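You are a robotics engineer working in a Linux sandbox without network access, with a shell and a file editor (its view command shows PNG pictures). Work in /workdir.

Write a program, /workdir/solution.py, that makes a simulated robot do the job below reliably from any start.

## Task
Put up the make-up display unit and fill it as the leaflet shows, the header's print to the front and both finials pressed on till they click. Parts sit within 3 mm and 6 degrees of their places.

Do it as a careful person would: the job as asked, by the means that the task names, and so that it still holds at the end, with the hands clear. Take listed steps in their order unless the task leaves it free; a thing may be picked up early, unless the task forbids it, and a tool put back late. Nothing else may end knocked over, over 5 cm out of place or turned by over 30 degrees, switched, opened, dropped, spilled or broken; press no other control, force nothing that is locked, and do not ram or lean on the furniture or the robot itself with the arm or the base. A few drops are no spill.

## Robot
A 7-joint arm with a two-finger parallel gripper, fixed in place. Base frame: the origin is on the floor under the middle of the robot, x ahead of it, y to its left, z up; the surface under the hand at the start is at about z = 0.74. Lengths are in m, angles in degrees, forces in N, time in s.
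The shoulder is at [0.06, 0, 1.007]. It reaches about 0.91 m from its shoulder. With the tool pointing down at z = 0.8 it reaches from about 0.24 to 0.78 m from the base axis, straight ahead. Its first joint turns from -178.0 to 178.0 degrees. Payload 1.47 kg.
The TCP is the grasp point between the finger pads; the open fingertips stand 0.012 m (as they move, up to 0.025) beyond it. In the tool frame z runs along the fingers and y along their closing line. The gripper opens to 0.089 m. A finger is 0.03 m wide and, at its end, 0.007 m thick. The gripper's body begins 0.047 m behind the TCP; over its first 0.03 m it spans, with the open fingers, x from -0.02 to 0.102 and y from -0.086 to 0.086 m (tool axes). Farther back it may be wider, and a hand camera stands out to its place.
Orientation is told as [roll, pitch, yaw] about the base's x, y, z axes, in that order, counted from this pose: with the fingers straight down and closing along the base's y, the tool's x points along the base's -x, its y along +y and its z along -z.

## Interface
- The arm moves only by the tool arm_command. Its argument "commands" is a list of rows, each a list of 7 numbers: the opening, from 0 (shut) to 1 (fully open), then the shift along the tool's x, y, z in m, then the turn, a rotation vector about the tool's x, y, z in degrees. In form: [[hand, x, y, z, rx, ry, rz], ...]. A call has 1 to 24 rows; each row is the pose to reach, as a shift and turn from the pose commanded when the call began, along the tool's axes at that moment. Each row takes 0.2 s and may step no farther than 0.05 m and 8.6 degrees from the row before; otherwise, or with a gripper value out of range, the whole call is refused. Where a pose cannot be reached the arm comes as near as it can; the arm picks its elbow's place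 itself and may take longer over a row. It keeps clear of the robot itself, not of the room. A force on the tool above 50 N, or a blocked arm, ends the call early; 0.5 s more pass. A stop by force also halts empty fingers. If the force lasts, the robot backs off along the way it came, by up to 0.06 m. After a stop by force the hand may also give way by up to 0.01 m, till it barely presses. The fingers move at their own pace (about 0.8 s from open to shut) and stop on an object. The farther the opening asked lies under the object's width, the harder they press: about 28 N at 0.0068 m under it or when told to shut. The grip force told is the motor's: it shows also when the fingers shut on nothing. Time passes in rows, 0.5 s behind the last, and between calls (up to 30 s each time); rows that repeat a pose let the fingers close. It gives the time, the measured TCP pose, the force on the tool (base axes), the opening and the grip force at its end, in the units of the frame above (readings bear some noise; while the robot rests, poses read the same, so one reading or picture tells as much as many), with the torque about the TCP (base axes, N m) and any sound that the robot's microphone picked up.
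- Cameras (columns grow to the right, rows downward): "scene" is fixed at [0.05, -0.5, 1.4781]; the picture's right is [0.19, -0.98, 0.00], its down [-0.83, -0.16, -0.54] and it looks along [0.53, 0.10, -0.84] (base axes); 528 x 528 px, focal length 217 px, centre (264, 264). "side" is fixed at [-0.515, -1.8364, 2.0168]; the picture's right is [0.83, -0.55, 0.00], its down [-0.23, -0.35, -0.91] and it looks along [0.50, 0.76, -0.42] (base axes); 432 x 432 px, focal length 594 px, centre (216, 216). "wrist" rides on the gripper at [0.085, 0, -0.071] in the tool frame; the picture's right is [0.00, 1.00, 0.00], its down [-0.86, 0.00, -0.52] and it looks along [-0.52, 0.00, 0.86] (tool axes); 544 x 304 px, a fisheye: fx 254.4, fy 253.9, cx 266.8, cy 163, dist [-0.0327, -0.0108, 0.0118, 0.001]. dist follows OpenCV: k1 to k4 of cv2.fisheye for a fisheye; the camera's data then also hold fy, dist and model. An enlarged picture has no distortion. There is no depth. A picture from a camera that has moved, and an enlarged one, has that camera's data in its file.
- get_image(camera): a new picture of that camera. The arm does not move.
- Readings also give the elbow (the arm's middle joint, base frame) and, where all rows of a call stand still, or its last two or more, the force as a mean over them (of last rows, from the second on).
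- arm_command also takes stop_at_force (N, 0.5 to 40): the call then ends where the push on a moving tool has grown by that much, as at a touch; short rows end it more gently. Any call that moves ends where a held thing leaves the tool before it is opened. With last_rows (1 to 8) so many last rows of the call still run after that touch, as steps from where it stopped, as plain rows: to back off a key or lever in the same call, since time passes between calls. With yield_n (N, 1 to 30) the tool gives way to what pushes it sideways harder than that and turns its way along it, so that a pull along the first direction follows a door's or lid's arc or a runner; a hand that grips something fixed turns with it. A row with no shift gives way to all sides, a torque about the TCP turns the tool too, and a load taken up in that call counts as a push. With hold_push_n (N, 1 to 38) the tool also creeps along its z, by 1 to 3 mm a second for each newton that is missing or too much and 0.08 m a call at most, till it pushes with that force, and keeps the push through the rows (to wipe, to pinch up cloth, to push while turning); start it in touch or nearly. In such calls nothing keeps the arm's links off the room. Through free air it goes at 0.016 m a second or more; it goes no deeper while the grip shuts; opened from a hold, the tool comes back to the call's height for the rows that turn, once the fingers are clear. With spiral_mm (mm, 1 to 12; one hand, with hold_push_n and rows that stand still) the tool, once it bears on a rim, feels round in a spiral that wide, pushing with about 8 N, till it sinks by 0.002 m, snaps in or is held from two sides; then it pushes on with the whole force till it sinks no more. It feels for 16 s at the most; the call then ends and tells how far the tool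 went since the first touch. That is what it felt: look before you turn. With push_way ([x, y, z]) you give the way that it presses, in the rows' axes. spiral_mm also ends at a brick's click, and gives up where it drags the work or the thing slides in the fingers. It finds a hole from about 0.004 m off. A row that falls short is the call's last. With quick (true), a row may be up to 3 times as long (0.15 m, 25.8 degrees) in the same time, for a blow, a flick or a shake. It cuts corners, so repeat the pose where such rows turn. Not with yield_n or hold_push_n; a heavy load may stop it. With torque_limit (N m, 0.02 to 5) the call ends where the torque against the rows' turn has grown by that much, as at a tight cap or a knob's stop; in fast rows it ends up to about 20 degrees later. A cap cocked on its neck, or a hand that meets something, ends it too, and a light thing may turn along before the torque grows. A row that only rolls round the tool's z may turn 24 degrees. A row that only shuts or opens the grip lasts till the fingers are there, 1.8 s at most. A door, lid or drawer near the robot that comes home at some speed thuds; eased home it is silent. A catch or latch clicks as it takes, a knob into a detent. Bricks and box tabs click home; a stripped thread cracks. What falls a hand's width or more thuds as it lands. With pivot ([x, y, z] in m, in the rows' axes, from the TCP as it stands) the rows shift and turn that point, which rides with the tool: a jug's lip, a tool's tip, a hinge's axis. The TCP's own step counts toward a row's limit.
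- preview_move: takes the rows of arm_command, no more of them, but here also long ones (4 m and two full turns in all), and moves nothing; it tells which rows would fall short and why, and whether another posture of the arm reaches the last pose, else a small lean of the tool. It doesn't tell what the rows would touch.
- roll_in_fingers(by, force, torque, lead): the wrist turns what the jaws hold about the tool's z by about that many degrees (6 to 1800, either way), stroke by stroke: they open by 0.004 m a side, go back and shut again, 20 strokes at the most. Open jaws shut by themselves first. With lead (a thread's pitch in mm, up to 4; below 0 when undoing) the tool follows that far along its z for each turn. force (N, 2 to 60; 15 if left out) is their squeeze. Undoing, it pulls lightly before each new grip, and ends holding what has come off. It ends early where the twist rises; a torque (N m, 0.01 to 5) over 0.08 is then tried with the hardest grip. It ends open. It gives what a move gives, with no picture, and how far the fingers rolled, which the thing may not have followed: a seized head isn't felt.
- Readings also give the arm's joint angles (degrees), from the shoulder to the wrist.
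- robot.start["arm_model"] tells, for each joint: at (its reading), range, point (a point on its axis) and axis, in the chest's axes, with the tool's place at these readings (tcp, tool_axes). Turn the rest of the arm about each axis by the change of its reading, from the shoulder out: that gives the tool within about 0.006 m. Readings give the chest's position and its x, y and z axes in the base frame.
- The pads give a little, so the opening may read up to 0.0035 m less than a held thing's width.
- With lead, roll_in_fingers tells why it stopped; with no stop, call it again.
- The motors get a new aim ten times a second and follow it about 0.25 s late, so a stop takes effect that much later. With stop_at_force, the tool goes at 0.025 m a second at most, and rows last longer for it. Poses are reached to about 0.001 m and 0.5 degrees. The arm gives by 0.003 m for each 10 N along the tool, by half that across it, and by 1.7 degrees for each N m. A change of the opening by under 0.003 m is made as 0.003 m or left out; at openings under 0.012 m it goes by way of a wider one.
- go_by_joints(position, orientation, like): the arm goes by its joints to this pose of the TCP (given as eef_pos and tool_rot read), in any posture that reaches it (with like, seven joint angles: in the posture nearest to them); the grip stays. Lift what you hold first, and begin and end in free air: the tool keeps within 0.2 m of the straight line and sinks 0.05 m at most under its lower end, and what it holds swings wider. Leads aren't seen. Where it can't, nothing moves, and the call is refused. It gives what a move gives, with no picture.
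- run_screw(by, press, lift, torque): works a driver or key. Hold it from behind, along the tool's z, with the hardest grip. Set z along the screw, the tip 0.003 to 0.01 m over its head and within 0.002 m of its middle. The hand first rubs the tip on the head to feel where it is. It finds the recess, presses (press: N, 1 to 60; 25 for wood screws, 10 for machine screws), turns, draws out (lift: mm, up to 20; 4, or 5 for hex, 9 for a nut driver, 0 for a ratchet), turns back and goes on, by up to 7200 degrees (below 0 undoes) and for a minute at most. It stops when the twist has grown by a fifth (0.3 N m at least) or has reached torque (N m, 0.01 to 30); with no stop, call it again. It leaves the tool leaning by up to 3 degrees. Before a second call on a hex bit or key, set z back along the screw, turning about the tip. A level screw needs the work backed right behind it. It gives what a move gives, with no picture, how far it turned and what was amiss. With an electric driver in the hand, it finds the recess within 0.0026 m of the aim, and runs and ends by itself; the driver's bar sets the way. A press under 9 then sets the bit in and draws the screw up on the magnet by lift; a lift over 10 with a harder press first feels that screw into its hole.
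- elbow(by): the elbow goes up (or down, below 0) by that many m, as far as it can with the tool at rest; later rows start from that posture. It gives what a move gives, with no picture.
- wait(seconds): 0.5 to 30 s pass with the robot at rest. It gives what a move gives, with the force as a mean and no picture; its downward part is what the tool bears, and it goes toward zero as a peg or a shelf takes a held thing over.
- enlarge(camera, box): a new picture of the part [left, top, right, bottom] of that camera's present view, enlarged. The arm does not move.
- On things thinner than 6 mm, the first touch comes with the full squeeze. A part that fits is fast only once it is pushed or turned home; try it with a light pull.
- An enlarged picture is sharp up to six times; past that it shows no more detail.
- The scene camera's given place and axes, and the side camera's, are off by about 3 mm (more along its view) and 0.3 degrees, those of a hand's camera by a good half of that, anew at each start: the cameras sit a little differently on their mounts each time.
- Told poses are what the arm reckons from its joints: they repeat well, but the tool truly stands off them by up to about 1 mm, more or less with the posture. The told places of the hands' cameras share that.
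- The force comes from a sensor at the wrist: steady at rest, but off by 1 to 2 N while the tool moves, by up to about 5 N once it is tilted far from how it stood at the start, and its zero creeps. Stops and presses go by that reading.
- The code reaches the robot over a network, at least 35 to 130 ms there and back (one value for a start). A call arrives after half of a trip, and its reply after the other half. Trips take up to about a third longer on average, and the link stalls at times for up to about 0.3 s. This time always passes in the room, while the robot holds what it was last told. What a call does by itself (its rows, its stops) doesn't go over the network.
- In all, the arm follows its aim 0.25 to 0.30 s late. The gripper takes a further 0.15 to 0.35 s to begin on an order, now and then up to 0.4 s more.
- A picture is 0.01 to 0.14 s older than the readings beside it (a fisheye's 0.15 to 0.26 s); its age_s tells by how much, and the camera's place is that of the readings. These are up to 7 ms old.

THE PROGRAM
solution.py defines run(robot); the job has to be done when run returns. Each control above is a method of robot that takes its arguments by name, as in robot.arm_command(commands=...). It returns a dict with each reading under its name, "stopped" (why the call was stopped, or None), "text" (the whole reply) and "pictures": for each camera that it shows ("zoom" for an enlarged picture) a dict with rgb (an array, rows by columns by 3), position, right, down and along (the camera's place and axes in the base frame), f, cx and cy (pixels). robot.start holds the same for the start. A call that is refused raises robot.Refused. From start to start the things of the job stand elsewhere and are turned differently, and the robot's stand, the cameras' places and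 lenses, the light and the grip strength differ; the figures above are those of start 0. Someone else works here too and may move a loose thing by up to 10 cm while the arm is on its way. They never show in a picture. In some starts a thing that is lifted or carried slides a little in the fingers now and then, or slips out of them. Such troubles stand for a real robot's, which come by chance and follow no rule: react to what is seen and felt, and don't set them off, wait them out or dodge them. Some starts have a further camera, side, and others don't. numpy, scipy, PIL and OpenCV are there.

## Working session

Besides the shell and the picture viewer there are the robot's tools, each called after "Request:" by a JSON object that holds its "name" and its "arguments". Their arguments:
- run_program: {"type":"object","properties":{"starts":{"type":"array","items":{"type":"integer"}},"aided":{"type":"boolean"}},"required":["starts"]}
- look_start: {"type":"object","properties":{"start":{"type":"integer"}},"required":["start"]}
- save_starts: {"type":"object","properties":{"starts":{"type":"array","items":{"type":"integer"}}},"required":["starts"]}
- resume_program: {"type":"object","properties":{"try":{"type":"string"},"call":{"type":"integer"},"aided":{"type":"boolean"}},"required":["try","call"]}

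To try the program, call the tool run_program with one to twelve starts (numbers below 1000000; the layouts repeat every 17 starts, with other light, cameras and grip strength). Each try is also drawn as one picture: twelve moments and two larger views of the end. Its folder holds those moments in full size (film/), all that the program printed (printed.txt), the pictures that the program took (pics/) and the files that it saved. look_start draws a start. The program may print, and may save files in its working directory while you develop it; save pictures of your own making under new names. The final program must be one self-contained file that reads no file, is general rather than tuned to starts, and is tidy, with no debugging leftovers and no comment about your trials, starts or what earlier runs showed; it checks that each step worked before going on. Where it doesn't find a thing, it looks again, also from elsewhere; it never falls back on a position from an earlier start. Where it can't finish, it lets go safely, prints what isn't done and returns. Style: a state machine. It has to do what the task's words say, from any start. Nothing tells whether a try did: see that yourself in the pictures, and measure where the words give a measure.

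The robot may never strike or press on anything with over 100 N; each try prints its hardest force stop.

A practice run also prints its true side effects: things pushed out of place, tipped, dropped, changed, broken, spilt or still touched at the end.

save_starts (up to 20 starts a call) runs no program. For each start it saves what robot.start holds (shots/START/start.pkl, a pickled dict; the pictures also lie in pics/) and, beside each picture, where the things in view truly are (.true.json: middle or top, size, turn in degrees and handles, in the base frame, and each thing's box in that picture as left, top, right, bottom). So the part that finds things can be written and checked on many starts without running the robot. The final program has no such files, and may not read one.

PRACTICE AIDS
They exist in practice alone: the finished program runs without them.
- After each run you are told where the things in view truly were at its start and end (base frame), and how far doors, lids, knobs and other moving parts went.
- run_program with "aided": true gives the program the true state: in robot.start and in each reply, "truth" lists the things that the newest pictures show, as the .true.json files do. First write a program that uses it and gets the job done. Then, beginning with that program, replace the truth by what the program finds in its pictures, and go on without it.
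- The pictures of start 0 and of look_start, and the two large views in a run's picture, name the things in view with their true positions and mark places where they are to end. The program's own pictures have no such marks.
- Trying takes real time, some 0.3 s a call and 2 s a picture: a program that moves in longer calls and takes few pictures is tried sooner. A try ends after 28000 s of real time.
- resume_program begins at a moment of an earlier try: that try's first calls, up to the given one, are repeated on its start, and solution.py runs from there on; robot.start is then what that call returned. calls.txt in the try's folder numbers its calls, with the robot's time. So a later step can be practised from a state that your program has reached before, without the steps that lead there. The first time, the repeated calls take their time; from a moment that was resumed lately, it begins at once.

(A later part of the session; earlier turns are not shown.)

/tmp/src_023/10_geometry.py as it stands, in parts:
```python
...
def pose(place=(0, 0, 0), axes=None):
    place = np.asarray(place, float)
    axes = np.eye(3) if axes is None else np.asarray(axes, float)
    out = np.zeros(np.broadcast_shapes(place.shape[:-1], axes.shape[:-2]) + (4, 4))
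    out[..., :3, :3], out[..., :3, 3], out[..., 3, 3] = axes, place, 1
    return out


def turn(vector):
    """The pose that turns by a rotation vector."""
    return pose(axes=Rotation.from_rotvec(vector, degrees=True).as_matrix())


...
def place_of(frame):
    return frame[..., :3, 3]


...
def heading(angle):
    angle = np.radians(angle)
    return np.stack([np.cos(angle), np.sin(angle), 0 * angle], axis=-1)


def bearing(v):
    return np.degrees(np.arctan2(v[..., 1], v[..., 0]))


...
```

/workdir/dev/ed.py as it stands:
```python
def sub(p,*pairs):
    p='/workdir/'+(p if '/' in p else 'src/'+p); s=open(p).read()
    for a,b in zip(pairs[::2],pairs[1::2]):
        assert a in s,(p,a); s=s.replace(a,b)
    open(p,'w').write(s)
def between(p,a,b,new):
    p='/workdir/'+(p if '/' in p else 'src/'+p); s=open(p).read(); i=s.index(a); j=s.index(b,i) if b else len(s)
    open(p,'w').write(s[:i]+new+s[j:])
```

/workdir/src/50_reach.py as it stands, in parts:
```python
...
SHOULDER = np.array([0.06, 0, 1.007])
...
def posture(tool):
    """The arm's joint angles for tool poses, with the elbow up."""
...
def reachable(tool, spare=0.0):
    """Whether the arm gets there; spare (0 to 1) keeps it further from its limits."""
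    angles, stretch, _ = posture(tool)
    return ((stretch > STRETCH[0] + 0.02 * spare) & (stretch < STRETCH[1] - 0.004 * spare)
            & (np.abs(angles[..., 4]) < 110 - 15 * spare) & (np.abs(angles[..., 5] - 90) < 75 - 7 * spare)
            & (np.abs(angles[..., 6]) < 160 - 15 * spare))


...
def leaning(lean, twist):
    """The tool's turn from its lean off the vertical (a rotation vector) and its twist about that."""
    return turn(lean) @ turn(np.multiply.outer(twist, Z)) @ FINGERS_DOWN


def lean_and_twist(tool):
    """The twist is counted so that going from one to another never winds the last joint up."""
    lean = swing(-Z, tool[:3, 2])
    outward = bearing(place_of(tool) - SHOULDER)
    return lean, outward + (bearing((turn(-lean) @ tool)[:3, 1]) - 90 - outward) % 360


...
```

```bash
cd /workdir && cat src/45_scene.py; cat build.sh
```

```text
# ------------------------------------------------------------- the whole scene

FIXTURES = [("base", "base"), ("leaflet", "leaflet"), ("first mat", "mat"), ("second mat", "mat")]
FIXTURE_KINDS = ["base", "leaflet", "mat"]
PART_KINDS = ["header", "rail", "post", "pot", "bottle", "lipstick", "finial"]  # in the order of the search
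DULL_PAINTS = ("beige", "brown")  # looked for last, when what resembles them is accounted for
HEAP_CELL, HEAP_SLOPE = 0.005, 1.6
HEAP_DOUBTS = (0, 0.012, 0.025, 0.04)  # how far the hand may go into the cloth's outline if it has to
LEVELS = TABLE_Z + np.array([0, MAT_TOP, 13, 21, 46, 148]) * MM  # the table, the mats and the seats' floors
NEAR = (2, 2, 2, 3, 3, 3)  # slack of a thing that should be where it was
SETTLED = (3, 3, 0.5, 0.2, 0.2, 3)  # of one that stands firm
FLAT = (2, 2, 0.05, 0.03, 0.03, 3)  # and of one that can only slide


def inventory():
    things = ([Thing(name, SHAPES[kind], np.eye(4)) for name, kind in FIXTURES]
              + [Thing(seat.name, SHAPES[seat.kind], np.eye(4), seat.paint) for seat in SEATS])
    return sorted(things, key=lambda t: ((FIXTURE_KINDS + PART_KINDS).index(t.kind), t.paint in DULL_PAINTS))


def equal_turns(shape, step=15):
    """The turns about its own z that leave a shape as it is."""
    return turn(np.arange(0, 360, 360 / shape.symmetry if shape.symmetry else step)[:, None] * Z)


def turned_like(shape, frame, model):
    """The pose that equals frame for this shape and is turned most like the model."""
    if not shape.symmetry:
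        return pose(place_of(frame), (turn(swing(model[:3, 2], frame[:3, 2])) @ model)[:3, :3])
    frames = frame @ equal_turns(shape)
    return frames[(frames[:, :3, 0] @ model[:3, 0]).argmax()]


def levelled(frame):
    """A pose that is nearly upright, put upright and, if it is near one, on a level that things stand on."""
    off = min(LEVELS - frame[2, 3], key=abs)
    return shifted(turned_about(frame, place_of(frame), swing(frame[:3, 2], Z)), off * (abs(off) < 2.5 * MM) * Z)


def paint_seen(thing, colours, others):
    """What share of the thing's visible main colour the pictures bear out, and how much of it is in view."""
    points, normals, paints = thing.shape.skin
    main = paints == thing.shape.solids[0].paint
    points, normals = apply(thing.pose, points[main]), normals[main] @ thing.pose[:3, :3].T
    agree = seen = 0.0
    for c in colours:
        sight = unit(c.view.eye - points)
        pixels = c.view.project(points)
        areas = np.maximum(dot(sight, normals), 0) * c.view.inside(pixels)
        if areas.any():
            areas *= ~c.view.hidden(points + sight * 2 * MM, others) * (1 - c.view.sample(c.like("glare"), pixels))
            agree += areas @ c.view.sample(c.like(thing.paint or thing.shape.solids[0].paint), pixels)
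            seen += areas.sum()
    return agree / max(seen, 1e-6), seen


def print_contrast(header, views):
    """How much the brightness varies over the face of the header that should bear the print."""
    grid = np.stack(np.meshgrid(spread(80, 2), -2, 62 + spread(28, 2)), -1).reshape(-1, 3) * MM
    points, spreads = apply(header.pose, grid), []
    for view in views:
        pixels = view.project(points)
        shown = view.inside(pixels) & ~view.hidden(points, [])
        if shown.mean() > 0.5 and unit(header.middle - view.eye) @ header.pose[:3, 1] > 0.2:
            shades = view.sample(view.shade, pixels[shown]).mean(-1)
            spreads.append(np.median(shades) - np.percentile(shades, 4))
    return min(spreads, default=None)


class Scene:
    """What is known of the table and the things on it."""

    def __init__(self):
        self.things, self.table, self.grey = {}, None, None
        self.heap = np.zeros((0, 3))
        self.rng = np.random.default_rng(0)

    def put(self, thing):
        self.things[thing.name] = thing

    def besides(self, *names):
        return [thing for name, thing in self.things.items() if name not in names]

    def with_heap_lower(self, by):
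        """The cloth is lower than its outline lets it seem."""
        scene = copy(self)
        scene.heap = self.heap - by * Z
        return scene

    def doubted(self, things):
        """The scene and, if the cloth is near one of the things, the same with the cloth lower and lower."""
        near = any((np.linalg.norm(self.heap - thing.middle, axis=1) < 0.2).any() for thing in things)
        return map(self.with_heap_lower, HEAP_DOUBTS if near else HEAP_DOUBTS[:1])

    def without(self, *things):
        scene = copy(self)
        scene.things = {name: thing for name, thing in self.things.items() if thing not in things}
        return scene

    def missing(self):
        return [thing for thing in inventory() if thing.name not in self.things]

    def level(self, points):
        """The height of the table, the mat or the base under the points."""
        heights = np.zeros(points.shape[:-1])
        for thing in (t for t in self.things.values() if t.kind in ("mat", "base")):
            own = apply(inverse(thing.pose), points.reshape(-1, 3)).reshape(points.shape)
            for solid in (s for s in thing.shape.solids if s.paint):
                over = (np.abs(own - solid.centre) < solid.half)[..., :2].all(-1)
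                heights = np.maximum(heights, over * (solid.centre + solid.half)[2])
        return TABLE_Z + heights

    # ---- seats

    def carriers(self, seat):
        """The things that a seat is in; none while they aren't in place themselves."""
        if seat.carrier == "base":
            return [self.things["base"]]
        names = {"rail": ["rail"], "posts": ["left post", "right post"],
                 "post": [seat.name.replace("finial", "post")]}[seat.carrier]
        carriers = [self.occupant(s) for s in SEATS if s.name in names]
        return carriers if all(carriers) else []

    def seat_pose(self, seat):
        """Where a part stands when it is home."""
        frames = [turned_like(c.shape, c.pose, self.things["base"].pose) for c in self.carriers(seat)]
        if not frames:
            return None
        mouths = [apply(frame, seat.mouth[None])[0] for frame in frames]
        across = mouths[-1] - mouths[0] if len(frames) > 1 else frames[0][:3, 0]
        return pose(np.mean(mouths, axis=0) - seat.depth * Z) @ turn(bearing(across) * Z)

    def occupant(self, seat):
        """The part that sits in a seat, if it is the right one."""
        goal = self.seat_pose(seat)
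        for thing in self.things.values() if goal is not None else ():
            if (thing.kind, thing.paint) == (seat.kind, seat.paint):
                distance, angle = apart(turned_like(thing.shape, thing.pose, goal), goal)
                if distance < 7 * MM and angle < 8 and thing.pose[2, 3] - goal[2, 3] < 4 * MM:
                    return thing
        return None

    # ---- recognition

    def _colours(self, views):
        self.grey = table_grey(views)
        colours = [Colours(view, self.grey) for view in views]
        self.table = table_extent(colours)
        for c in colours:
            c.keep_to(self.table)
        return colours

    def find_base(self, views):
        colours = self._colours(views)
        result = search(inventory()[0], colours, self)
        if result:
            self.put(result.thing)
        return self.things.get("base")

    def recognise(self, views):
        """Brings everything up to date with these pictures of the whole table."""
        colours, old = self._colours(views), self.things
        seated = [self.occupant(seat) for seat in SEATS if "base" in old]
        for view in close_ones(colours):
            register(view, self.besides("leaflet"))
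        self.things = {}
        for stage in (FIXTURE_KINDS, PART_KINDS):
            for thing in (t for t in old.values() if t.kind in stage):
                others = [t for t in old.values() if t is not thing]
                result = self._confirm(thing, colours, others)
                if result and stage is PART_KINDS and thing not in seated and result.weakest < SURE_FIT:
                    result = reconsider(result, colours, others, self)
                unseen = thing in seated and paint_seen(thing, colours, others)[1] < 0.5
                if unseen or (result and np.abs(result.thing.corners - thing.corners).max() < 2.5 * MM):
                    self._keep(thing, colours)
                elif result:
                    self._accept(result.thing, colours)
            for look in (self._look_at_likely_places, self._search):
                for thing in self.missing():
                    result = thing.kind in stage and look(thing, colours)
                    if result:
                        self._accept(result.thing, colours)
            self._register(close_ones(colours), old)
        self._find_holders()
        self._find_heap(colours)

    def _look_at_likely_places(self, thing, colours):
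        results = [self._confirm(thing.at(frame), colours, self.besides(), SURE_FIT)
                   for frame in self._likely_poses(thing)]
        return max(filter(None, results), key=edge_merit, default=None)

    def _search(self, thing, colours):
        return search(thing, colours, self)

    def _register(self, views, old):
        """The arm's pose is a little off in each picture; this makes them agree on the things found."""
        for _ in range(2):
            for view in views:
                register(view, self.besides("leaflet"))
            for thing in self.besides("leaflet"):
                if thing is not old.get(thing.name):
                    self.put(fit(thing, views, self.besides(thing.name), 0.002, FLAT).thing)

    def _confirm(self, thing, colours, others, share=GOOD_FIT):
        """The fit of a thing that is about where it is thought to be, or None."""
        if thing.kind == "leaflet":
            score, seen = colour_score(thing, thing.pose, colours)
            return Fit(thing, 1, 1, 1) if score > 0.4 * seen else None
        slack, share = (NEAR, share) if may_tumble(thing.shape) else (SETTLED, 0.75 * share)
        result = fit(thing, close_ones(colours), others, 0.004, slack)
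        painted = thing.kind == "header" or paint_seen(result.thing, colours, others)[0] > 0.15
        return result if painted and convincing(result, share) and not overlaps(result.thing, others) else None

    def _accept(self, thing, colours):
        views = close_ones(colours)
        if thing.kind == "post" and thing.tilt > 10:
            thing = by_its_pin(thing, views, self.besides(thing.name))
        thing = self.settled(thing, views)
        if thing.kind == "header":
            other_way = thing.at(thing.pose @ turn(180 * Z))
            front, back = print_contrast(thing, views), print_contrast(other_way, views)
            if (0.1 if back is None else back) > (0.1 if front is None else front):
                thing = other_way
        self._keep(thing, colours)

    def _keep(self, thing, colours):
        self.put(thing)
        for c in colours:
            c.cover(thing)

    def settled(self, thing, views):
        """A thing that stands or lies about flat on the ground is put flat on it."""
        if thing.kind == "leaflet":
            return thing
        for flat in flat_poses(thing, 10, self):
            if np.abs(thing.at(flat).corners - thing.corners)[:, 2].max() < (2.5 if may_tumble(thing.shape) else 8) * MM:
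                return fit(thing.at(flat), views, self.besides(thing.name), 0.002, FLAT).thing
        return thing.at(shifted(thing.pose, max(TABLE_Z - lowest(thing.shape, thing.pose), 0) * Z))

    def _holder_poses(self, kind):
        """For each mat and way round: where it would hold a post or the header."""
        places = {"post": POST_HOLDERS, "header": [HEADER_STAND]}.get(kind, [])
        return [(mat.at(frame), frame @ pose(np.array([*place, MAT_TOP]) * MM))
                for mat in self.things.values() if mat.kind == "mat"
                for frame in mat.pose @ equal_turns(mat.shape) for place in places]

    def _likely_poses(self, thing):
        seated = [self.seat_pose(seat) for seat in SEATS
                  if (seat.kind, seat.paint) == (thing.kind, thing.paint) and "base" in self.things]
        return [frame for _, frame in self._holder_poses(thing.kind)] + [f for f in seated if f is not None]

    def _find_holders(self):
        for thing in self.besides():
            for mat, frame in self._holder_poses(thing.kind):
                if apart(frame, thing.pose)[0] < 0.01:
                    self.put(Thing(mat.name, HOLDER_MAT, mat.pose))

    def _find_heap(self, colours):
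        """The top of the space that the cloth may fill: no view shows anything else through it."""
        masks = []
        for c in colours:
            cloth = cv2.morphologyEx(c.like("cloth") * c.free, cv2.MORPH_CLOSE, c.window(0.04))
            masks.append(np.maximum(cloth, 1 - c.free))
        axes = [np.arange(low, high, HEAP_CELL) for low, high in AREA.T + [[0, 0.15], [0, 0]]]
        ground = np.stack([*np.meshgrid(*axes), np.full((len(axes[1]), len(axes[0])), TABLE_Z + HEAP_CELL)], -1)
        share, seen = paint_share(ground, "cloth", colours)
        patches, _ = ndimage.label(ndimage.binary_opening((share > 0.5) & (seen > 0.5), iterations=2))
        large = (np.bincount(patches.ravel()) * HEAP_CELL ** 2 > 0.005)[patches] & (patches > 0)
        under = ndimage.binary_dilation(ndimage.binary_fill_holes(large), iterations=2)
        self.heap = np.zeros((0, 3))
        if under.any():
            heights = np.arange(0, 0.13, HEAP_CELL)
            points = ground[under][:, None] + heights[:, None] * Z
            against = sum(c.view.sample(mask, c.view.project(points)) < 0.15 for c, mask in zip(colours, masks))
            filled, inside = np.logical_and.accumulate(against < 2, axis=1), under.copy()
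            inside[under] = filled[:, 0]
            depth = ndimage.distance_transform_edt(inside)[under] * HEAP_CELL
            self.heap = points[filled & (heights < HEAP_SLOPE * depth[:, None] + 0.01)]


def calibrate(base, views, mount):
    """The base and the camera's true place on the hand, from pictures taken with the hand turned about its axis.

    The base is fitted to each picture by itself; the answer is what makes these fits agree.
    """
    start = mount
    prior = 1 / np.r_[0.05, 0.05, 0.3 * MM, np.radians([0.2, 0.2, 20]), [2 * MM] * 3, np.radians([0.2] * 3)] ** 2
    for reaches in ((0.003, 0.006, 0.012), (0.002, 0.005), (0.0015,)):
        drift = inverse(start) @ mount
        drift = np.r_[0, 0, base.pose[2, 3] - TABLE_Z, np.radians(swing(Z, base.pose[:3, 2])),
                      place_of(drift), np.radians(turn_of(drift))]
        left, right = np.diag(prior), -prior * drift
        for view in views:
            view.mount_at(mount)
            own = max((fit(base, [view], [], reach, (10, 10, 2, 0.3, 0.3, 5)) for reach in reaches), key=edge_merit)
            if not convincing(own, SURE_FIT):
                continue
            match = match_edges(view, own.thing, visible_outline(view, own.thing, []), MM)
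            gaps = match.points - apply(base.pose @ inverse(own.thing.pose), match.points)
            rows, _ = edge_equations(match, base.middle, MM / 2)
            camera_rows, weights = edge_equations(match, view.eye, MM / 2)
            rows = np.hstack([rows, -camera_rows @ np.kron(np.eye(2), view.camera[:3, :3])])
            left += 4 * rows.T @ (rows * weights[:, None])
            right += 4 * rows.T @ (weights * (match.offsets + dot(match.normals, gaps)))
        step = np.linalg.solve(left, right)
        base = base.at(nudged(base.pose, step[:6], base.middle))
        mount = mount @ nudged(np.eye(4), step[6:], np.zeros(3))
    return base, mount
#!/bin/sh
# usage: build.sh [extra dev files]
cd /workdir; cat src/*.py > solution.py; for f in "$@"; do printf '\n\n' >> solution.py; cat "$f" >> solution.py; done; python3 -m py_compile solution.py
```

```bash
cd /workdir && ls runs | tail -12; cat tr.sh lg.sh; ./tr.sh 029_start41 '#644 ' 14 10 | cut -c1-260
```

```text
024_start40
025_start40
026_start17
027_start27
028_start27
029_start41
029_start42
029_start43
029_start44
029_start45
029_start46
029_start47
#!/bin/sh
# usage: tr.sh run pattern before after [nth]: log lines around a match
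f=/workdir/runs/$1/log.txt; n=$(grep -n -e "$2" $f | sed -n "${5:-1}p" | cut -d: -f1)
sed -n "$((n-$3)),$((n+$4))p" $f | grep -v -e get_image -e enlarge | sed "s/'last': \[[^]]*\]//; s/arm_command //; s/joints allow a turn about the tool's z of: \[[^]]*\]//; s/stop=None//; s/mean force: \[[^]]*\]//; s/; the commanded pose.*//; s/'push_way': \[[^]]*\],//; s/ *| *$//" | cut -c1-${W:-200}
#!/bin/sh
# usage: lg.sh run from to  (call numbers)
awk -v a=$2 -v b=$3 '/^#/{n=substr($1,2)+0} n>=a&&n<=b' /workdir/runs/$1/log.txt | grep -v -e get_image -e enlarge | sed "s/'last': //; s/arm_command //; s/joints allow a turn about the tool's z of: \[[^]]*\]//; s/stop=None//; s/mean force/mF/" | cut -c1-${4:-260}
   held foot shift [ 0.27 -0.2   0.13] turn [ 0.06  0.28 -0.  ] share 0.68/0.67/47 ok=True
   locate base [582.2  30.3 739.9] tilt 0.1 yaw -90.0 moved [0.6 0.3 0.1] share 0.76/0.69/70
== insert after #637 dark bottle
#638 {'stop_at_force': 6.0, 'n': 11, } -> t808.3 p[0.5783, -0.0794, 0.8409] r[-0.3, 0.0, 90.0] F[0.2, -0.4, 0.5] w0.0228 q[-12, 19, 3, 114, -1, 46, 82] stop=stopped in row 11: the force on the tool ch
== release after #638 dark bottle
#639 {'n': 1, } -> t809.5 p[0.5776, -0.0796, 0.8407] r[-0.3, 0.0, 90.0] F[0.4, -0.4, 0.0] w0.0316 q[-12, 19, 3, 115, -1, 46, 82]
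#640 {'n': 6, } -> t811.3 p[0.5777, -0.0796, 0.8802] r[-0.3, 0.0, 90.0] F[0.2, -0.4, -0.2] w0.0316 q[-12, 15, 3, 112, -1, 52, 82]
   locate dark bottle [577.9 -79.7 752.9] tilt 0.0 yaw 180.0 moved [-0.7 -0.2  0.2] share 0.74/0.73/77
== choose after #641 dark bottle
   plan light bottle -> None mark 2.7 lean 75 w 0.029 grip [  0. -21.  44.] q7 -135/141 cpu 1.6
== approach after #641 light bottle
#642 {'n': 1, } -> t813.9 p[0.5777, -0.0794, 0.8853] r[-0.3, -0.1, 90.0] F[0.1, -0.6, -0.2] w0.0316 q[-12, 15, 3, 112, -1, 53, 82]
#643 {'n': 22, } -> t818.9 p[0.5335, 0.0021, 0.8816] r[10.8, -8.2, -95.9] F[0.3, -0.2, 0.0] w0.0377 q[-13, 2, 17, 133, -17, 37, -69]
#644 {'n': 15, } -> t822.4 p[0.5087, 0.0493, 0.8777] r[-15.5, -14.4, 5.7] F[0.2, -0.6, -0.1] w0.0377 q[-8, -3, 19, 140, -30, 33, -149]
   watch low: gold pot 0.20/0.81 e0.72/53; orange lipstick 0.28/0.51 e0.52/32; purple lipstick 0.18/0.24 e0.57/35
   locate light bottle [553.1  33.5 779.1] tilt 91.2 yaw 2.8 moved [-0.4 -0.3 -0.3] share 0.85/0.77/83
== grasp after #646 light bottle
#647 {'n': 3, } -> t823.9 p[0.5075, 0.0448, 0.8278] r[-15.6, -15.9, 6.7] F[0.2, -0.5, -0.4] w0.0377 q[-9, 4, 18, 142, -44, 25, -137]
#648 {'stop_at_force': 6.0, 'n': 24, } -> t829.3 p[0.5082, 0.0401, 0.8125] r[12.3, 18.4, 175.9] F[0.5, -0.4, -0.1] w0.0377 q[2, 6, 5, 142, -47, 22, 56]
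#649 {'stop_at_force': 6.0, 'n': 22, } -> t833.2 p[0.5093, 0.0383, 0.8069] r[-22.4, 2.1, 56.5] F[0.8, -0.6, 0.5] w0.0379 q[11, 7, -4, 142, -48, 21, 174] stop=stopped in row 17: the force on the tool c
!! TROUBLE the hand met something on its way down to the light bottle
== recover after #649 light bottle
```

```bash
cd /workdir && cat src/10_geometry.py; cat dev/trace.py dev/inject.py
```

```text
"""Puts up the make-up display unit and fills it as the leaflet shows.

Every thing on the table has a shape model. Things are found by colour in
several pictures of the wrist camera and placed exactly by fitting the model's
edges. Grasps and routes are planned against those models, and a state machine
takes the parts through the leaflet's steps, checking each one by eye.
"""
from collections import Counter, namedtuple
from copy import copy
from enum import Enum, auto
from functools import cached_property, lru_cache
from itertools import product

import cv2
import numpy as np
from scipy import ndimage
from scipy.spatial.transform import Rotation

# ------------------------------------------------------------------ geometry
# Poses are 4 x 4 matrices, lengths are in m, angles in degrees.

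MM = 0.001
X, Y, Z = np.eye(3)


def unit(v):
    v = np.asarray(v, float)
    return v / np.maximum(np.linalg.norm(v, axis=-1, keepdims=True), 1e-12)


def dot(a, b):
    return np.sum(a * b, axis=-1)


def pose(place=(0, 0, 0), axes=None):
    place = np.asarray(place, float)
    axes = np.eye(3) if axes is None else np.asarray(axes, float)
    out = np.zeros(np.broadcast_shapes(place.shape[:-1], axes.shape[:-2]) + (4, 4))
    out[..., :3, :3], out[..., :3, 3], out[..., 3, 3] = axes, place, 1
    return out


def turn(vector):
    """The pose that turns by a rotation vector."""
    return pose(axes=Rotation.from_rotvec(vector, degrees=True).as_matrix())


def turn_of(frame):
    return Rotation.from_matrix(frame[..., :3, :3]).as_rotvec(degrees=True)


def inverse(frame):
    axes = np.swapaxes(frame[..., :3, :3], -1, -2)
    return pose(-np.einsum("...ij,...j->...i", axes, frame[..., :3, 3]), axes)


def apply(frame, points):
    """Points (n, 3) carried by one pose, or by each of several."""
    return points @ np.swapaxes(frame[..., :3, :3], -1, -2) + frame[..., None, :3, 3]


def place_of(frame):
    return frame[..., :3, 3]


def shifted(frame, by):
    return pose(by) @ frame


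def turned_about(frame, point, vector):
    return pose(point) @ turn(vector) @ pose(-point) @ frame


def heading(angle):
    angle = np.radians(angle)
    return np.stack([np.cos(angle), np.sin(angle), 0 * angle], axis=-1)


def bearing(v):
    return np.degrees(np.arctan2(v[..., 1], v[..., 0]))


def angle_between(a, b):
    return np.degrees(np.arccos(np.clip(dot(unit(a), unit(b)), -1, 1)))


def swing(a, b):
    """The shortest turn that takes direction a to direction b."""
    return unit(np.cross(a, b)) * angle_between(a, b)[..., None]


def apart(a, b):
    """How far two poses lie apart: (distance, angle)."""
    return (np.linalg.norm(place_of(a) - place_of(b), axis=-1),
            np.linalg.norm(turn_of(inverse(a) @ b), axis=-1))


def spread(half, step):
    """Evenly spread values inside -half..half, about one step apart."""
    count = max(1, int(round(2 * half / step + 0.01)))
    return ((np.arange(count) + 0.5) / count * 2 - 1) * half
import os as _os
_os.makedirs('dbg',exist_ok=True)
def _desc(P): return f'{(place_of(P)*1000).round(1)} tilt {angle_between(P[:3,2],Z):.1f} yaw {bearing(P[:3,0]):.1f}'
def _overlay(view,things,others=()):
    im=view.rgb.copy()
    for t in things:
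        idx=visible_outline(view,t,[o for o in list(things)+list(others) if o.name!=t.name])
        if not len(idx): continue
        m=match_edges(view,t,idx,0.001)
        for p,s,o,px in zip(view.project(m.points),m.strength,m.offsets,m.pixel):
            cv2.circle(im,tuple(int(round(x*16)) for x in p),16,(0,255,0) if s>0.3 and abs(o)<max(0.0005,px) else (255,0,0),-1,cv2.LINE_AA,4)
    return im
def _save(job,tag,im): cv2.imwrite(f'dbg/{job.arm.robot.n:04d}_{tag.replace(" ","_")}.jpg',im[...,::-1],[cv2.IMWRITE_JPEG_QUALITY,88])
def _pack(sc): return ({n:(t.kind,t.pose,t.paint,t.shape is HOLDER_MAT) for n,t in sc.things.items()},sc.table,sc.heap)
def _snap(job):
    m=job.move
    return dict(scene=_pack(job.scene),grey=job.scene.grey,mount=job.arm.mount,grip=job.arm.grip,opening=job.arm.opening,tool=job.arm.tool,width=job.arm.width,
        move=m and dict(thing=(m.thing.name,m.thing.kind,m.thing.pose,m.thing.paint),hold=tuple(m.hold),pick=m.pick,place=m.place,seat=m.seat and m.seat.name))
def _wrap_state(name):
    f=getattr(Job,name)
    def g(self):
        note(f'== {name} after #{self.arm.robot.n} '+(self.move.thing.name if self.move else ''))
        _pickle.dump(_snap(self),open(f'dbg/{self.arm.robot.n:04d}_{name}.pkl','wb')); t0=_time.process_time()
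        try: r=f(self)
        except Trouble as e: note('!! TROUBLE',e); raise
        if name=='choose' and self.move:
            m=self.move; note(f'   plan {m.thing.name} -> {m.seat and m.seat.name} mark {m.mark:.1f} lean {m.hold.lean} w {m.hold.width} grip {(place_of(m.hold.grip)*1000).round(0)} q7 {posture(m.pick).angles[6]:.0f}/{posture(m.place).angles[6]:.0f} cpu {_time.process_time()-t0:.1f}')
        if name=='survey':
            d=inverse(CAMERA_MOUNT)@self.arm.mount; note('   mount',(place_of(d)*1000).round(2),turn_of(d).round(2),'cpu %.0f'%(_time.process_time()-t0),'missing',[t.name for t in self.scene.missing()])
            for t in self.scene.besides(): note('    ',t.name,_desc(t.pose))
        return r
    setattr(Job,name,g)
for _s in State:
    if _s is not State.DONE: _wrap_state(_s.name.lower())
_locate=Job.locate
def locate(self,thing,view,*a,**k):
    held=[] if self.arm.grip is None else [self.held]; new=thing
    try: new=_locate(self,thing,view,*a,**k); return new
    finally:
        o=self.scene.besides(thing.name)+held; r=fit(new,[view],o,0.001,(.01,)*6)
        note(f'   locate {thing.name} {_desc(new.pose)} moved {((new.middle-thing.middle)*1000).round(1)} share {r.share:.2f}/{r.weakest:.2f}/{r.amount:.0f}')
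        _save(self,thing.name,_overlay(view,[new]+held,o))
Job.locate=locate
_lah=Job.look_at_held
def look_at_held(self,view):
    g=self.arm.grip; ok=_lah(self,view); t=self.move.thing.at(view.tool@inverse(self.arm.grip)); r=fit(t,[view],[],0.001,(.01,)*6)
    d=inverse(self.arm.grip)@g; note(f'   held foot shift {((place_of(inverse(self.arm.grip))-place_of(inverse(g)))*1000).round(2)} turn {turn_of(d).round(2)} share {r.share:.2f}/{r.weakest:.2f}/{r.amount:.0f} ok={ok}')
    if not self.move.seat or not ok: _save(self,'held',_overlay(view,[t]))
    return ok
Job.look_at_held=look_at_held
_vinit=View.__init__
def _vi(self,picture,opening,mount): _vinit(self,picture,opening,mount); self.picture=picture
View.__init__=_vi
_recog=Scene.recognise; _nrec=[0]
def recognise(self,views):
    _nrec[0]+=1; _pickle.dump(dict(pics=[v.picture for v in views],mount=inverse(views[0].tool)@views[0].told,scene=_pack(self)),open(f'dbg/survey{_nrec[0]}.pk','wb')); _recog(self,views)
Scene.recognise=recognise
_ps=paint_seen
_watch=Job.watch
def watch(self,radius):
    global paint_seen
    out=[]
    def ps(t,c,o):
        r=_ps(t,c,o)
        if r[1]>0.15 and r[0]<0.3:
            f=fit(t,[c[0].view],o,0.002,(1,)*6); out.append(f'{t.name} {r[0]:.2f}/{r[1]:.2f} e{f.share:.2f}/{f.amount:.0f}')
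        return r
    paint_seen=ps
    try: _watch(self,radius)
    finally:
        paint_seen=_ps
        if out: note('   watch low:','; '.join(out))
Job.watch=watch
# practice only: lets go of some things on the way
import random as _random
_rng=_random.Random(); _dropped=set(); _DROP=dict(lipstick=.2,pot=.2,bottle=.25,finial=.0,post=.25,rail=.3,header=.0)
_travel=Job.travel
def travel(self,goal,opening=None):
    arm=self.arm
    if arm.grip is None or self.move.thing.name in _dropped: return _travel(self,goal,opening)
    _dropped.add(self.move.thing.name)
    if _rng.random()>_DROP[self.move.thing.kind]: return _travel(self,goal,opening)
    go=arm.go
    def dropgo(*stops,rest=0,step=ROW_STEP):
        if not rest: return go(*stops,rest=rest,step=step)
        f=_rng.random()*0.75; k=max(1,int(f*len(stops))); go(*stops[:k]); arm.opening=min(arm.width+0.012,0.088)
        note(f'@@ DROP {self.move.thing.name} at {f:.2f} {_desc(self.held.pose)}'); arm.rows([arm.tool]*3); arm.open_to(0); raise Trouble('(practice drop) '+self.move.thing.name)
    arm.go=dropgo
    try: _travel(self,goal,opening)
    finally: del arm.go
Job.travel=travel
MOST_TROUBLES=40
```

```bash
cd /workdir && python3 - <<'E'
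exec(open('dev/ed.py').read())
sub('src/50_reach.py','''    outward = bearing(place_of(tool) - SHOULDER)
    return lean, outward + (bearing((turn(-lean) @ tool)[:3, 1]) - 90 - outward) % 360
''','''    least = bearing(place_of(tool) - SHOULDER) - posture(tool).angles[6]
    return lean, least + (bearing((turn(-lean) @ tool)[:3, 1]) - 90 - least) % 360
''')
E
cat > /tmp/tw.py <<'E'
exec(open('/workdir/dev/common.py').read())
import time
rng=np.random.default_rng(0)
N=20000
lean=rng.uniform(0,95,N)[:,None]*heading(rng.uniform(0,360,N))
P=pose(np.c_[rng.uniform(0.25,0.8,N),rng.uniform(-0.5,0.5,N),rng.uniform(0.76,1.0,N)])@leaning(lean,rng.uniform(0,360,N))
P=P[reachable(P)]
d=[]
t=time.time()
for p in P[:3000]:
    l,tw=lean_and_twist(p); d.append(tw-(bearing(place_of(p)-SHOULDER)+180-posture(p).angles[6]))
print(len(P),np.percentile(d,[0,1,50,99,100]),(time.time()-t)/3000)
E
python3 /tmp/tw.py
```

```text
10165 [-127.6305  -99.6553   -0.0392  104.7965  161.5021] 0.0010508676369984946
```

```bash
cd /workdir && cat dev/det2.py dev/simplan.py; cat src/40_find.py
```

```text
exec(open('/workdir/dev/common.py').read())
for s in map(int,sys.argv[1].split(',')):
    vs,sc=load_sv(s); th=truth_things(layout_truth(s)); t0=time.time()
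    sc.recognise(vs); t1=time.time(); line=['**MISS '+t.name for t in sc.missing()]
    cols=[Colours(v,sc.grey) for v in vs]; zs=[v for v in vs if v.fisheye is None]
    for f in sc.things.values():
        m=[t for t in th if t.kind==f.kind and t.paint==f.paint]; note=''
        e=fit(f,zs,sc.besides(f.name),0.001,NEAR).share; c=paint_seen(f,cols,sc.besides(f.name))[0]
        if m:
            t=min(m,key=lambda t:np.linalg.norm(t.middle-f.middle)); d=np.linalg.norm(np.array(t.t['centre'])-f.middle)*1000
            if d>3.5 or abs(f.tilt-t.t['tilt'])>4: note+=f'**BAD d{d:.0f} tilt {f.tilt:.0f}/{t.t["tilt"]}'
        if f.kind=='header' and abs(bearing(f.pose[:3,0])+90)>15: note+=' **yaw %.0f'%bearing(f.pose[:3,0])
        if f.kind=='finial' and (f.tilt>2 or os.environ.get('F')): note+=' %s t%.0f'%((place_of(f.pose)*1000).round().astype(int).tolist(),f.tilt)
        if f.kind!='leaflet' and (note or e<float(os.environ.get('E',.47)) or c<0.25 and f.kind!='header'): line.append(f'{f.name} {e:.2f}/{c:.2f}'+note)
    print(s,'%.0fs'%(t1-t0),'' if sum(t.shape is HOLDER_MAT for t in sc.besides())==1 else '**holders','; '.join(line),flush=True)
    pickle.dump(pack(sc),open(f'/workdir/sv/scene{s}.pkl','wb'))
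exec(open('/workdir/dev/common.py').read())
class R: start={}
def step(j,tool):
    sc=j.scene; j.surveyed=True
    if j.choose() is not State.APPROACH: return None
    m=j.move; up=approach(m.pick,LOOK_HEIGHT); pts=hand_around(m.hold)
    r1=Relief(sc).route(tool,up,pts[::2],False); del sc.things[m.thing.name]
    r2=Relief(sc).route(shifted(m.pick,0.025*Z),shifted(m.place,((m.seat.depth if m.seat else 0)+HOVER)*Z),np.vstack([pts,apply(inverse(m.hold.grip),surface(m.thing.shape))])[::2],True)
    sc.put(after(m) if m.hold.width else m.thing.at(rested(m.thing.shape,after(m).pose,sc)))
    if not m.seat: j.setbacks[m.thing.name]+=1
    return m,f"{m.thing.name}{'' if m.seat else '>DRAG%s'%(place_of(m.place-m.pick)[:2]*1000).round() if not m.hold.width else '>down' if sc.things[m.thing.name].tilt>45 else '>up'} m{m.mark:.1f} l{m.hold.lean}"+' NOROUTE1'*(r1 is None)+' NOROUTE2'*(r2 is None)+('' if r2 is None or (c:=-Relief(sc.without(sc.things[m.thing.name])).lack(r2,apply(inverse(m.hold.grip),surface(m.thing.shape)),[(5,0)])[0]*1000).min()>30 else f' NORoom {c.min():.0f}@{c.argmin()}/{len(c)} end {c[-1]:.0f}')
if __name__=='__main__':
  for s in map(int,sys.argv[1].split(',')):
    j=Job(R()); j.scene=sc=sv_scene(s); j.clicked={s.name for s in SEATS}; t0=time.time(); out=[]; tool=Job.survey_poses(0)[2]
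    for _ in range(40):
        r=step(j,tool)
        if not r: break
        m,txt=r; tool=shifted(m.place,0.04*Z)
        if m.mark<float(os.environ.get('M',4)) or not m.seat or 'NOR' in txt or m.hold.lean>15 or m.thing.kind=='header': out.append(txt+(' off%.0f'%(m.hold.grip[0,3]*1000) if m.thing.kind=='header' else ''))
    print(s,'%.0fs'%(time.time()-t0),'UNDONE',[x.name for x in SEATS if not sc.occupant(x)],[x.name for x in SEATS[-2:] if sc.occupant(x) and not plan_pressing(sc,x)],'; '.join(out),flush=True)


# ------------------------------------------------------------ finding things

# hue and its half range; saturation and brightness ranges, the table's grey being 1
PAINTS = {
    "beige": (25, 6, 0.20, 0.42, 0.70, 1.9), "pink": (332, 9, 0.30, 0.58, 0.70, 1.9),
    "orange": (18, 6, 0.58, 0.92, 0.80, 1.9), "red": (355, 7, 0.50, 0.90, 0.50, 1.6),
    "purple": (267, 9, 0.43, 0.72, 0.45, 1.5), "brown": (13, 6, 0.25, 0.62, 0.30, 0.9),
    "light": (34, 8, 0.17, 0.35, 0.55, 1.6), "dark": (20, 7, 0.27, 0.62, 0.30, 1.0),
    "gold": (41, 6, 0.52, 0.88, 0.75, 1.9), "teal": (180, 10, 0.36, 0.85, 0.50, 1.5),
    "brass": (46, 15, 0.19, 0.62, 0.22, 1.9), "card": (352, 16, 0.09, 0.26, 0.65, 1.9),
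    "cloth": (260, 14, 0.16, 0.40, 0.30, 1.6), "mat": (203, 22, 0.10, 0.34, 0.30, 0.85),
    "floor": (33, 9, 0.33, 0.66, 0.65, 1.8),
    "black": (0, 180, -1.0, 0.10, -1.0, 0.40), "white": (0, 180, -1.0, 0.10, 1.10, 9.0),
    "table": (0, 180, -1.0, 0.08, 0.50, 1.40), "glare": (0, 180, -1.0, 0.25, 1.45, 9.0),
}
TELLING = {"black": (0.7, 0.4)}  # for and against: shadows look black too, and glossy black may look grey
STANCES = {0: 1.0, 90: 0.9, 20: 0.8, 70: 0.8, 180: 0.7}  # tilts to try, and their odds
AREA = np.array([[0.25, -0.70], [0.95, 0.66]])  # the part of the table that is searched
LEAFLET_LEAN = 35
GOOD_FIT, SURE_FIT, CLEAR_FIT = 0.33, 0.45, 0.56  # shares of a thing's edges that have to be found
IN_SIGHT = 8  # the least amount of them that tells its pose


def table_grey(views):
    """The colour that the camera gives to the table's grey."""
    greys = []
    for view in views:
        pixels = view.rgb[::4, ::4].reshape(-1, 3).astype(float) + 1
        top = pixels.max(1)
        greys.append(np.median(pixels[(pixels.min(1) > 0.7 * top) & (top > 0.8 * np.median(top))], axis=0))
    return np.median(greys, axis=0)


def within(value, low, high, soft):
    return np.clip(np.minimum(value - low, high - value) / soft + 1, 0, 1)


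class Colours:
    """Tells how much each pixel of a view looks like a paint, and which are accounted for."""

    def __init__(self, view, grey):
        self.view, self._likeness, self._votes = view, {}, {}
        smooth = cv2.GaussianBlur(view.rgb.astype(np.float32), (0, 0), 0.6 if view.fisheye else 1.0)
        self.hsv = cv2.cvtColor(smooth / grey.astype(np.float32), cv2.COLOR_RGB2HSV).astype(np.float16)
        self.free = view.inside(view.grid).astype(np.float32)
        self.cover(Thing("hand", view.hand, view.tool))

    def keep_to(self, table):
        """Leaves out the floor, which has the colour of brass."""
        rays = self.view.rays(self.view.grid)
        spots = self.view.eye + rays * (TABLE_Z - self.view.eye[2]) / np.minimum(rays[..., 2:], -0.01)
        beyond = ((spots[..., :2] < table[0] + 0.008) | (spots[..., :2] > table[1] - 0.008)).any(-1)
        self.free[beyond & (cv2.dilate(self.like("floor") + self.like("black"), np.ones((5, 5))) > 0.3)] = 0
        self._votes.clear()

    def cover(self, thing):
        """Leaves out what a known thing fills, unless other things may lie on it."""
        for solid in thing.shape.solids:
            if (thing.shape.kind, solid.paint) not in (("base", "white"), ("mat", "mat")):
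                pixels = self.view.project(apply(thing.pose, corners(solid)))
                hull = cv2.convexHull(np.rint(np.clip(pixels, -5000, 5000)).astype(np.int32))
                cv2.fillConvexPoly(self.free, hull, 0)
        self._votes.clear()

    def window(self, angle):
        return np.ones((int(self.view.focal[0] * angle / 2) * 2 + 1,) * 2)

    def like(self, paint):
        if paint not in self._likeness:
            hue, saturation, value = cv2.split(self.hsv.astype(np.float32))
            if paint == "print":
                lines = cv2.morphologyEx(value, cv2.MORPH_BLACKHAT, np.ones((5, 5))) > 0.08 * value + 0.02
                paper = cv2.dilate(self.like("table") + self.like("white"), np.ones((5, 5))) > 0.5
                likeness = cv2.morphologyEx(lines * paper * self.free, cv2.MORPH_CLOSE, self.window(0.14))
            elif paint == "spot":
                around = cv2.morphologyEx(value, cv2.MORPH_CLOSE, self.window(0.12))
                likeness = within(value / (around + 0.01), -1, 0.66, 0.1) * within(saturation, -1, 0.13, 0.05)
                likeness = cv2.morphologyEx(likeness * (value < 0.5), cv2.MORPH_CLOSE, self.window(0.025))
            else:
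                middle, half, *ranges = PAINTS[paint]
                likeness = (within((hue - middle + 180) % 360 - 180, -half, half, 4)
                            * within(saturation, *ranges[:2], 0.05) * within(value, *ranges[2:], 0.08))
            self._likeness[paint] = np.rint(likeness * 255).astype(np.uint8)
        return self._likeness[paint] * np.float32(1 / 255)

    def votes(self, paint):
        """For each pixel: 1 speaks for the paint, -1 against it. Glare and other parts say little."""
        if paint not in self._votes:
            like = self.like(paint)
            ground = np.maximum(self.like("table"), self.like("mat") * (paint != "mat"))
            against = np.maximum(ground, 0.35 * (1 - self.like("glare")))
            pro, contra = TELLING.get(paint, (1, 1))
            self._votes[paint] = self.free * (pro * like - contra * (1 - like) * against)
        return self._votes[paint]


def close_ones(colours):
    """The enlarged views, which are the ones that are fit for edges."""
    return [c.view for c in colours if c.view.fisheye is None]


def colour_score(thing, frames, colours):
    """How well the pictures' colours bear out the thing at these poses.

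    Gives the votes on the surface that the views would show, and how much
    that is, both counted in whole views of the thing.
    """
    points, normals, paints = thing.shape.skin
    frames = frames.astype(np.float32)
    middles = apply(frames, thing.shape.middle[None])[..., 0, :]
    score, seen = np.zeros((2,) + middles.shape[:-1])
    for paint in set(paints) - {""}:
        world = apply(frames, points[paints == paint].astype(np.float32))
        for c in colours:
            if not c.view.shows(middles, thing.shape.radius).any():
                continue
            sight = np.einsum("...i,...ij->...j", unit(c.view.eye - middles), frames[..., :3, :3])
            areas = np.maximum(sight @ normals[paints == paint].T, 0)
            pixels = c.view.project(world)
            score += dot(areas, c.view.sample(c.votes(thing.paint if paint == OWN else paint), pixels))
            seen += dot(areas, c.view.sample(c.free, pixels))
    return score, seen


def mean_colour(thing, frames, colours):
    """The colour score with less regard to how many views there are of a place."""
    score, seen = colour_score(thing, frames, colours)
    return score / np.sqrt(seen + 1)


def paint_share(points, paint, colours):
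    """In what share of the views that see them the points have this paint, and in how many."""
    agree, count = 0, 0
    for c in colours:
        pixels = c.view.project(points.astype(np.float32))
        agree = agree + c.view.sample(c.like(paint) * c.free, pixels)
        count = count + c.view.sample(c.free, pixels)
    return agree / np.maximum(count, 1), count


def seed_points(paint, top, colours, scene):
    """Points over the table that several views show in this paint, with weights."""
    heights = TABLE_Z + np.arange(0.006, top, 0.007)[:, None, None]
    found = []
    for c in colours:
        rays = c.view.rays(scene.rng.permutation(c.view.grid[c.like(paint) * c.free > 0.6])[:800])
        points = c.view.eye + rays * (heights - c.view.eye[2]) / np.minimum(rays[:, 2:], -0.1)
        found.append(points.reshape(-1, 3))
    points = np.vstack(found)
    points = points[((points[:, :2] > scene.table[0] - 0.02) & (points[:, :2] < scene.table[1] + 0.02)).all(1)]
    if not len(points):
        return points, np.zeros(0)
    share, count = paint_share(points, paint, colours)
    return points, np.maximum(share * count / (count + 1.5) - 0.35, 0) ** 2


def lowest(shape, frames):
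    return apply(frames, shape.corners)[..., 2].min(-1)


def may_tumble(shape):
    return shape.kind not in FIXTURE_KINDS


def rested(shape, frames, scene):
    """The poses raised or lowered onto what is under their middles."""
    ground = scene.level(apply(frames, shape.middle[None])[..., 0, :]) if may_tumble(shape) else TABLE_Z
    return shifted(frames, np.multiply.outer(ground - lowest(shape, frames), Z))


def flat_poses(thing, within_angle, scene):
    """The thing resting on each face that looks about downward, the nearest first."""
    faces = np.vstack([thing.pose[:3, :3].T, -thing.pose[:3, :3].T])
    if not thing.shape.symmetry:
        faces = np.array([faces[2], faces[5], unit(np.cross(np.cross(faces[2], Z + 1e-6), faces[2]))])
    angles = angle_between(faces, Z)
    return [rested(thing.shape, turned_about(thing.pose, thing.middle, swing(faces[i], Z)), scene)
            for i in angles.argsort() if angles[i] < within_angle]


def random_poses(thing, tilt, seeds, scene):
    """Poses with this tilt that have the first solid at the seeds; flat ones rest on the ground."""
    shape, count, rng = thing.shape, len(seeds), scene.rng
    spin = 90 * rng.integers(4, size=(count, 1)) * may_tumble(shape)
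    frames = turn(rng.uniform(0, 360, (count, 1)) * Z) @ turn(tilt * X) @ turn(spin * Z)
    anchor = shape.solids[0].centre + shape.solids[0].half * rng.uniform(-0.6, 0.6, (count, 3))
    frames = shifted(frames, seeds - np.einsum("nij,nj->ni", frames[:, :3, :3], anchor))
    aloft = (rng.random(count) < 0.4 * is_free(shape, tilt)) & (lowest(shape, frames) > TABLE_Z)
    return np.where(aloft[:, None, None], frames, rested(shape, frames, scene))


def is_free(shape, tilt):
    return may_tumble(shape) and tilt % 90 > 0


def distinct(shape, frames, scores, count):
    """The best poses, no two of which are about the same."""
    ends = apply(frames, shape.middle + np.array([Z, -Z, X * (shape.symmetry in (1, 2))]) * shape.radius)
    scores, picked = np.where(scores > 0.5 * scores.max(), scores, 0), []
    while len(picked) < count and scores.max() > 0:
        picked.append(scores.argmax())
        scores[np.linalg.norm(ends - ends[picked[-1]], axis=-1).max(-1) < 0.4 * shape.radius] = 0
    return frames[picked]


def climb(thing, frames, colours, scene, free):
    """Jiggles each pose toward better colours; only free ones may tip or leave the ground."""
    shape, tries, rng = thing.shape, 20, scene.rng
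    for size in 0.7 ** np.arange(7):
        steps = rng.normal(size=(len(frames), tries, 6)) * size * (rng.random((len(frames), tries, 6)) < 0.6)
        steps[:, 0] = 0
        steps *= [0.15 * shape.radius] * 2 + [0.006] + [15 * free] * 2 + [15]
        middle = apply(frames, shape.middle[None])
        trials = (pose(middle + steps[..., :3]) @ turn(steps[..., 3:].reshape(-1, 3)).reshape(-1, tries, 4, 4)
                  @ pose(-middle) @ frames[:, None])
        trials[..., 2, 3] += np.maximum(TABLE_Z - lowest(shape, trials), 0)
        trials = trials if free else rested(shape, trials, scene)
        scores = mean_colour(thing, trials, colours)
        frames = trials[np.arange(len(frames)), scores.argmax(1)]
    return frames, scores.max(1)


def edge_merit(result):
    return ((result.share + result.weakest) / 2 - 0.22) * result.amount


def convincing(result, share=GOOD_FIT):
    return result.share > share and result.weakest > 0.6 * share


def first_or_better(results):
    """The first fit, unless another is clearly better."""
    best = max(results, key=edge_merit)
    return best if edge_merit(best) > 1.1 * edge_merit(results[0]) + 1 else results[0]


def fit_from_afar(thing, views, others):
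    """Edge fit from a rough pose; it tries the turns that colours can't tell apart."""
    shape = thing.shape
    views = [v for v in views if v.shows(thing.middle, shape.radius)]
    if not may_tumble(shape):
        return max((fit(thing, views, others, reach, (30, 30, 1, 0.3, 0.3, 10)) for reach in (0.006, 0.015)),
                   key=edge_merit)
    spins = {"lipstick": (0, 30, 60), "post": (0, 30, 60, 90, 120, 150)}.get(shape.kind, (0,))
    return max((fit(thing.at(thing.pose @ turn(a * Z)), views, others, 0.004, (6, 6, 4, 6, 6, 20))
                for a in spins), key=edge_merit)


def overlaps(thing, others):
    inner = apply(thing.pose, thing.shape.skin.points)
    return any((o.shape.distance(apply(inverse(o.pose), inner)) < 0.5 * MM).mean() > 0.3 for o in others
               if o.shape.kind == thing.shape.kind or o.shape.kind not in ("base", "rail", "mat"))


def rough_poses(thing, seeds, weights, colours, scene):
    """The poses that the colours bear out best. A finial looks alike in all stances, but so do many shadows."""
    shape, rough = thing.shape, []
    stances, count = {0: 1.0} if shape.kind == "finial" else STANCES, 12 if shape.kind == "finial" else 5
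    for tilt, odds in stances.items() if may_tumble(shape) else [(-LEAFLET_LEAN * (shape.kind == "leaflet"), 1)]:
        frames = random_poses(thing, tilt, seeds[scene.rng.choice(len(seeds), 400, p=weights / weights.sum())], scene)
        frames = distinct(shape, frames, mean_colour(thing, frames, colours), count)
        if len(frames):
            frames, scores = climb(thing, frames, colours, scene, is_free(shape, tilt))
            rough += [(odds * mean_colour(thing, frame, colours), frame)
                      for frame in distinct(shape, frames, scores, count - 2)]
    rough.sort(key=lambda entry: -entry[0])
    return [frame for score, frame in rough[:count + 1] if score > 0.6 * rough[0][0]]


def merit(result, colours, others):
    """How well edges and colours together bear out a fit, and how likely its stance is; 0 if they don't."""
    thing = result.thing
    score, seen = colour_score(thing, thing.pose, colours)
    if thing.kind == "leaflet":
        return score * (0.5 + result.share) * (score > 0.4 * seen)
    if result.share < GOOD_FIT or score < 0.05 * seen or overlaps(thing, others):
        return 0
    odds = STANCES.get(round(thing.tilt / 10) * 10, STANCES[20]) ** {"finial": 3, "rail": 0}.get(thing.kind, 1)
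    return odds * (score / seen + 0.5) * edge_merit(result) / np.sqrt(result.amount)


def end_for_end(thing):
    """The thing turned over, with its first solid in the same place."""
    centre = apply(thing.pose, thing.shape.solids[0].centre[None])[0]
    return thing.at(turned_about(thing.pose, centre, 180 * thing.pose[:3, 0]))


def by_its_pin(post, views, others):
    """The ends of a fallen post look much alike; this puts its top where the pin is seen."""
    ends = [fit(end, views, others, 0.002, (2,) * 6).thing for end in (post, end_for_end(post))]
    pins = [fit(Thing("pin", PIN, end.pose), views, others + [end], MM, (0.3,) * 6) for end in ends]
    as_it_is, turned = ((pin.share - 0.2) * pin.amount for pin in pins)
    return ends[1] if turned > as_it_is + 1 else post


def slid_poses(thing):
    """The thing a little way off, lengthwise and crosswise."""
    level = thing.pose[:3, np.abs(thing.pose[2, :3]).argmin()]
    return [shifted(thing.pose, 6 * MM * heading(bearing(level) + a)) for a in range(0, 360, 90)]


def lookalikes(thing, scene):
    """Poses that are easily taken for the one that the thing seems to have."""
    frame, ends = thing.pose, [thing, end_for_end(thing)]
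    tips = [15 * heading(a) for a in range(0, 360, 90)]
    tips += {"finial": [90 * heading(a) for a in range(0, 360, 45)], "post": [90 * frame[:3, 2]],
             "rail": [a * frame[:3, 0] for a in (90, 180, 270)]}.get(thing.kind, [])
    return ([end.pose for end in ends] + [flat for end in ends for flat in flat_poses(end, 60, scene)]
            + [turned_about(frame, thing.middle, tip) for tip in tips] + slid_poses(thing))


def reconsider(result, colours, others, scene):
    """The best of a fit and those of its lookalikes."""
    for _ in range(3):
        rivals = [fit(result.thing.at(frame), close_ones(colours), others, 0.004, (6, 6, 3, 6, 6, 15))
                  for frame in lookalikes(result.thing, scene)]
        best = max(rivals, key=lambda rival: merit(rival, colours, others))
        if merit(best, colours, others) <= 1.05 * merit(result, colours, others):
            break
        result = best
    return result


def search(thing, colours, scene):
    """Looks for a thing whose place is unknown; gives its fit, or None."""
    shape, others = thing.shape, scene.besides()
    seeds, weights = seed_points(thing.paint or shape.solids[0].paint,
                                 shape.height + 0.05 * may_tumble(shape), colours, scene)
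    results, tried = [], [o for o in others if o.kind == shape.kind]
    for _ in range(8 if shape.kind == "finial" else 4):
        for other in tried:
            weights *= np.where(other.shape.distance(apply(inverse(other.pose), seeds)) < 0.008, 0.05, 1)
        if not weights.any() or (results and convincing(results[0], CLEAR_FIT)):
            break
        fits = [fit_from_afar(thing.at(frame), close_ones(colours), others)
                for frame in rough_poses(thing, seeds, weights, colours, scene)]
        tried = [result.thing for result in fits]
        fits.sort(key=lambda result: -merit(result, colours, others))
        if fits and may_tumble(shape):
            fits[0] = reconsider(fits[0], colours, others, scene)
        results = sorted((r for r in results + fits[:1] if merit(r, colours, others) > 0),
                         key=lambda result: -merit(result, colours, others))
    return results[0] if results else None


def fit_held(thing, view, others):
    """The fit of a thing that may have slid and turned between the pads; None if the picture doesn't tell."""
    axes = view.tool[:3, :3]
    still = fit(thing, [view], others, 0.002, (0.5, 0.5, 1, 0.5, 0.5, 0.5), axes)
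    if still.amount < IN_SIGHT:
        return still._replace(thing=thing)
    if still.weakest > CLEAR_FIT + 0.1:
        return still
    if len(visible_outline(view, thing, others)) < 0.8 * len(visible_outline(view, thing, [])):
        return still if convincing(still, CLEAR_FIT) else None

    def worth(result):
        distance, angle = apart(*(inverse(t.pose) @ view.tool for t in (thing, result.thing)))
        return (result.share + result.weakest) / 2 - 4 / (result.amount + 4) - 3 * distance - 0.003 * angle

    angles, slack = ((0,), 0.5) if thing.kind == "finial" else ((0, -10, 10, -22, 22), 4)  # its outline shows no turn
    slides = (view.tool @ pose([x * MM, 0, z * MM]) @ turn(angle * Y) @ inverse(view.tool)
              for x, z, angle in product((0, -7, 7), (-6, 0, 6, 12, 18), angles))
    slid = max((fit(thing.at(slide @ thing.pose), [view], others, 0.004, (3, 0.5, 3, 0.5, slack, 0.5), axes)
                for slide in slides), key=worth)
    if convincing(slid, CLEAR_FIT) and worth(slid) > worth(still) + 0.08:
        return slid
    return still if convincing(still, SURE_FIT) else None


def table_extent(colours):
    """The corners of the table's top, as far as it lies in the searched area."""
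    axes = [np.arange(low, high, 0.005) for low, high in AREA.T]
    grid = np.stack([*np.meshgrid(*axes, indexing="ij"), np.full([len(a) for a in axes], TABLE_Z)], -1)
    wood, seen = paint_share(grid, "floor", colours)
    patches = ndimage.label(np.pad(wood > 0.4, 1, constant_values=True))[0]
    floor = (patches == patches[0, 0])[1:-1, 1:-1]  # brass has its colour too, but doesn't reach the area's rim
    spans, strip = [], abs(axes[1]) < 0.4
    for i, ticks in enumerate(axes):
        bare, shown = (np.compress(strip, mask, 1 - i).sum(1 - i) for mask in (floor, seen > 0))
        runs = ndimage.label(bare < (0.3, 0.12)[i] * (shown + 1))[0]
        strip = runs == np.bincount(runs[runs > 0]).argmax()
        spans.append(ticks[strip][[0, -1]])
    return np.array(spans).T
```

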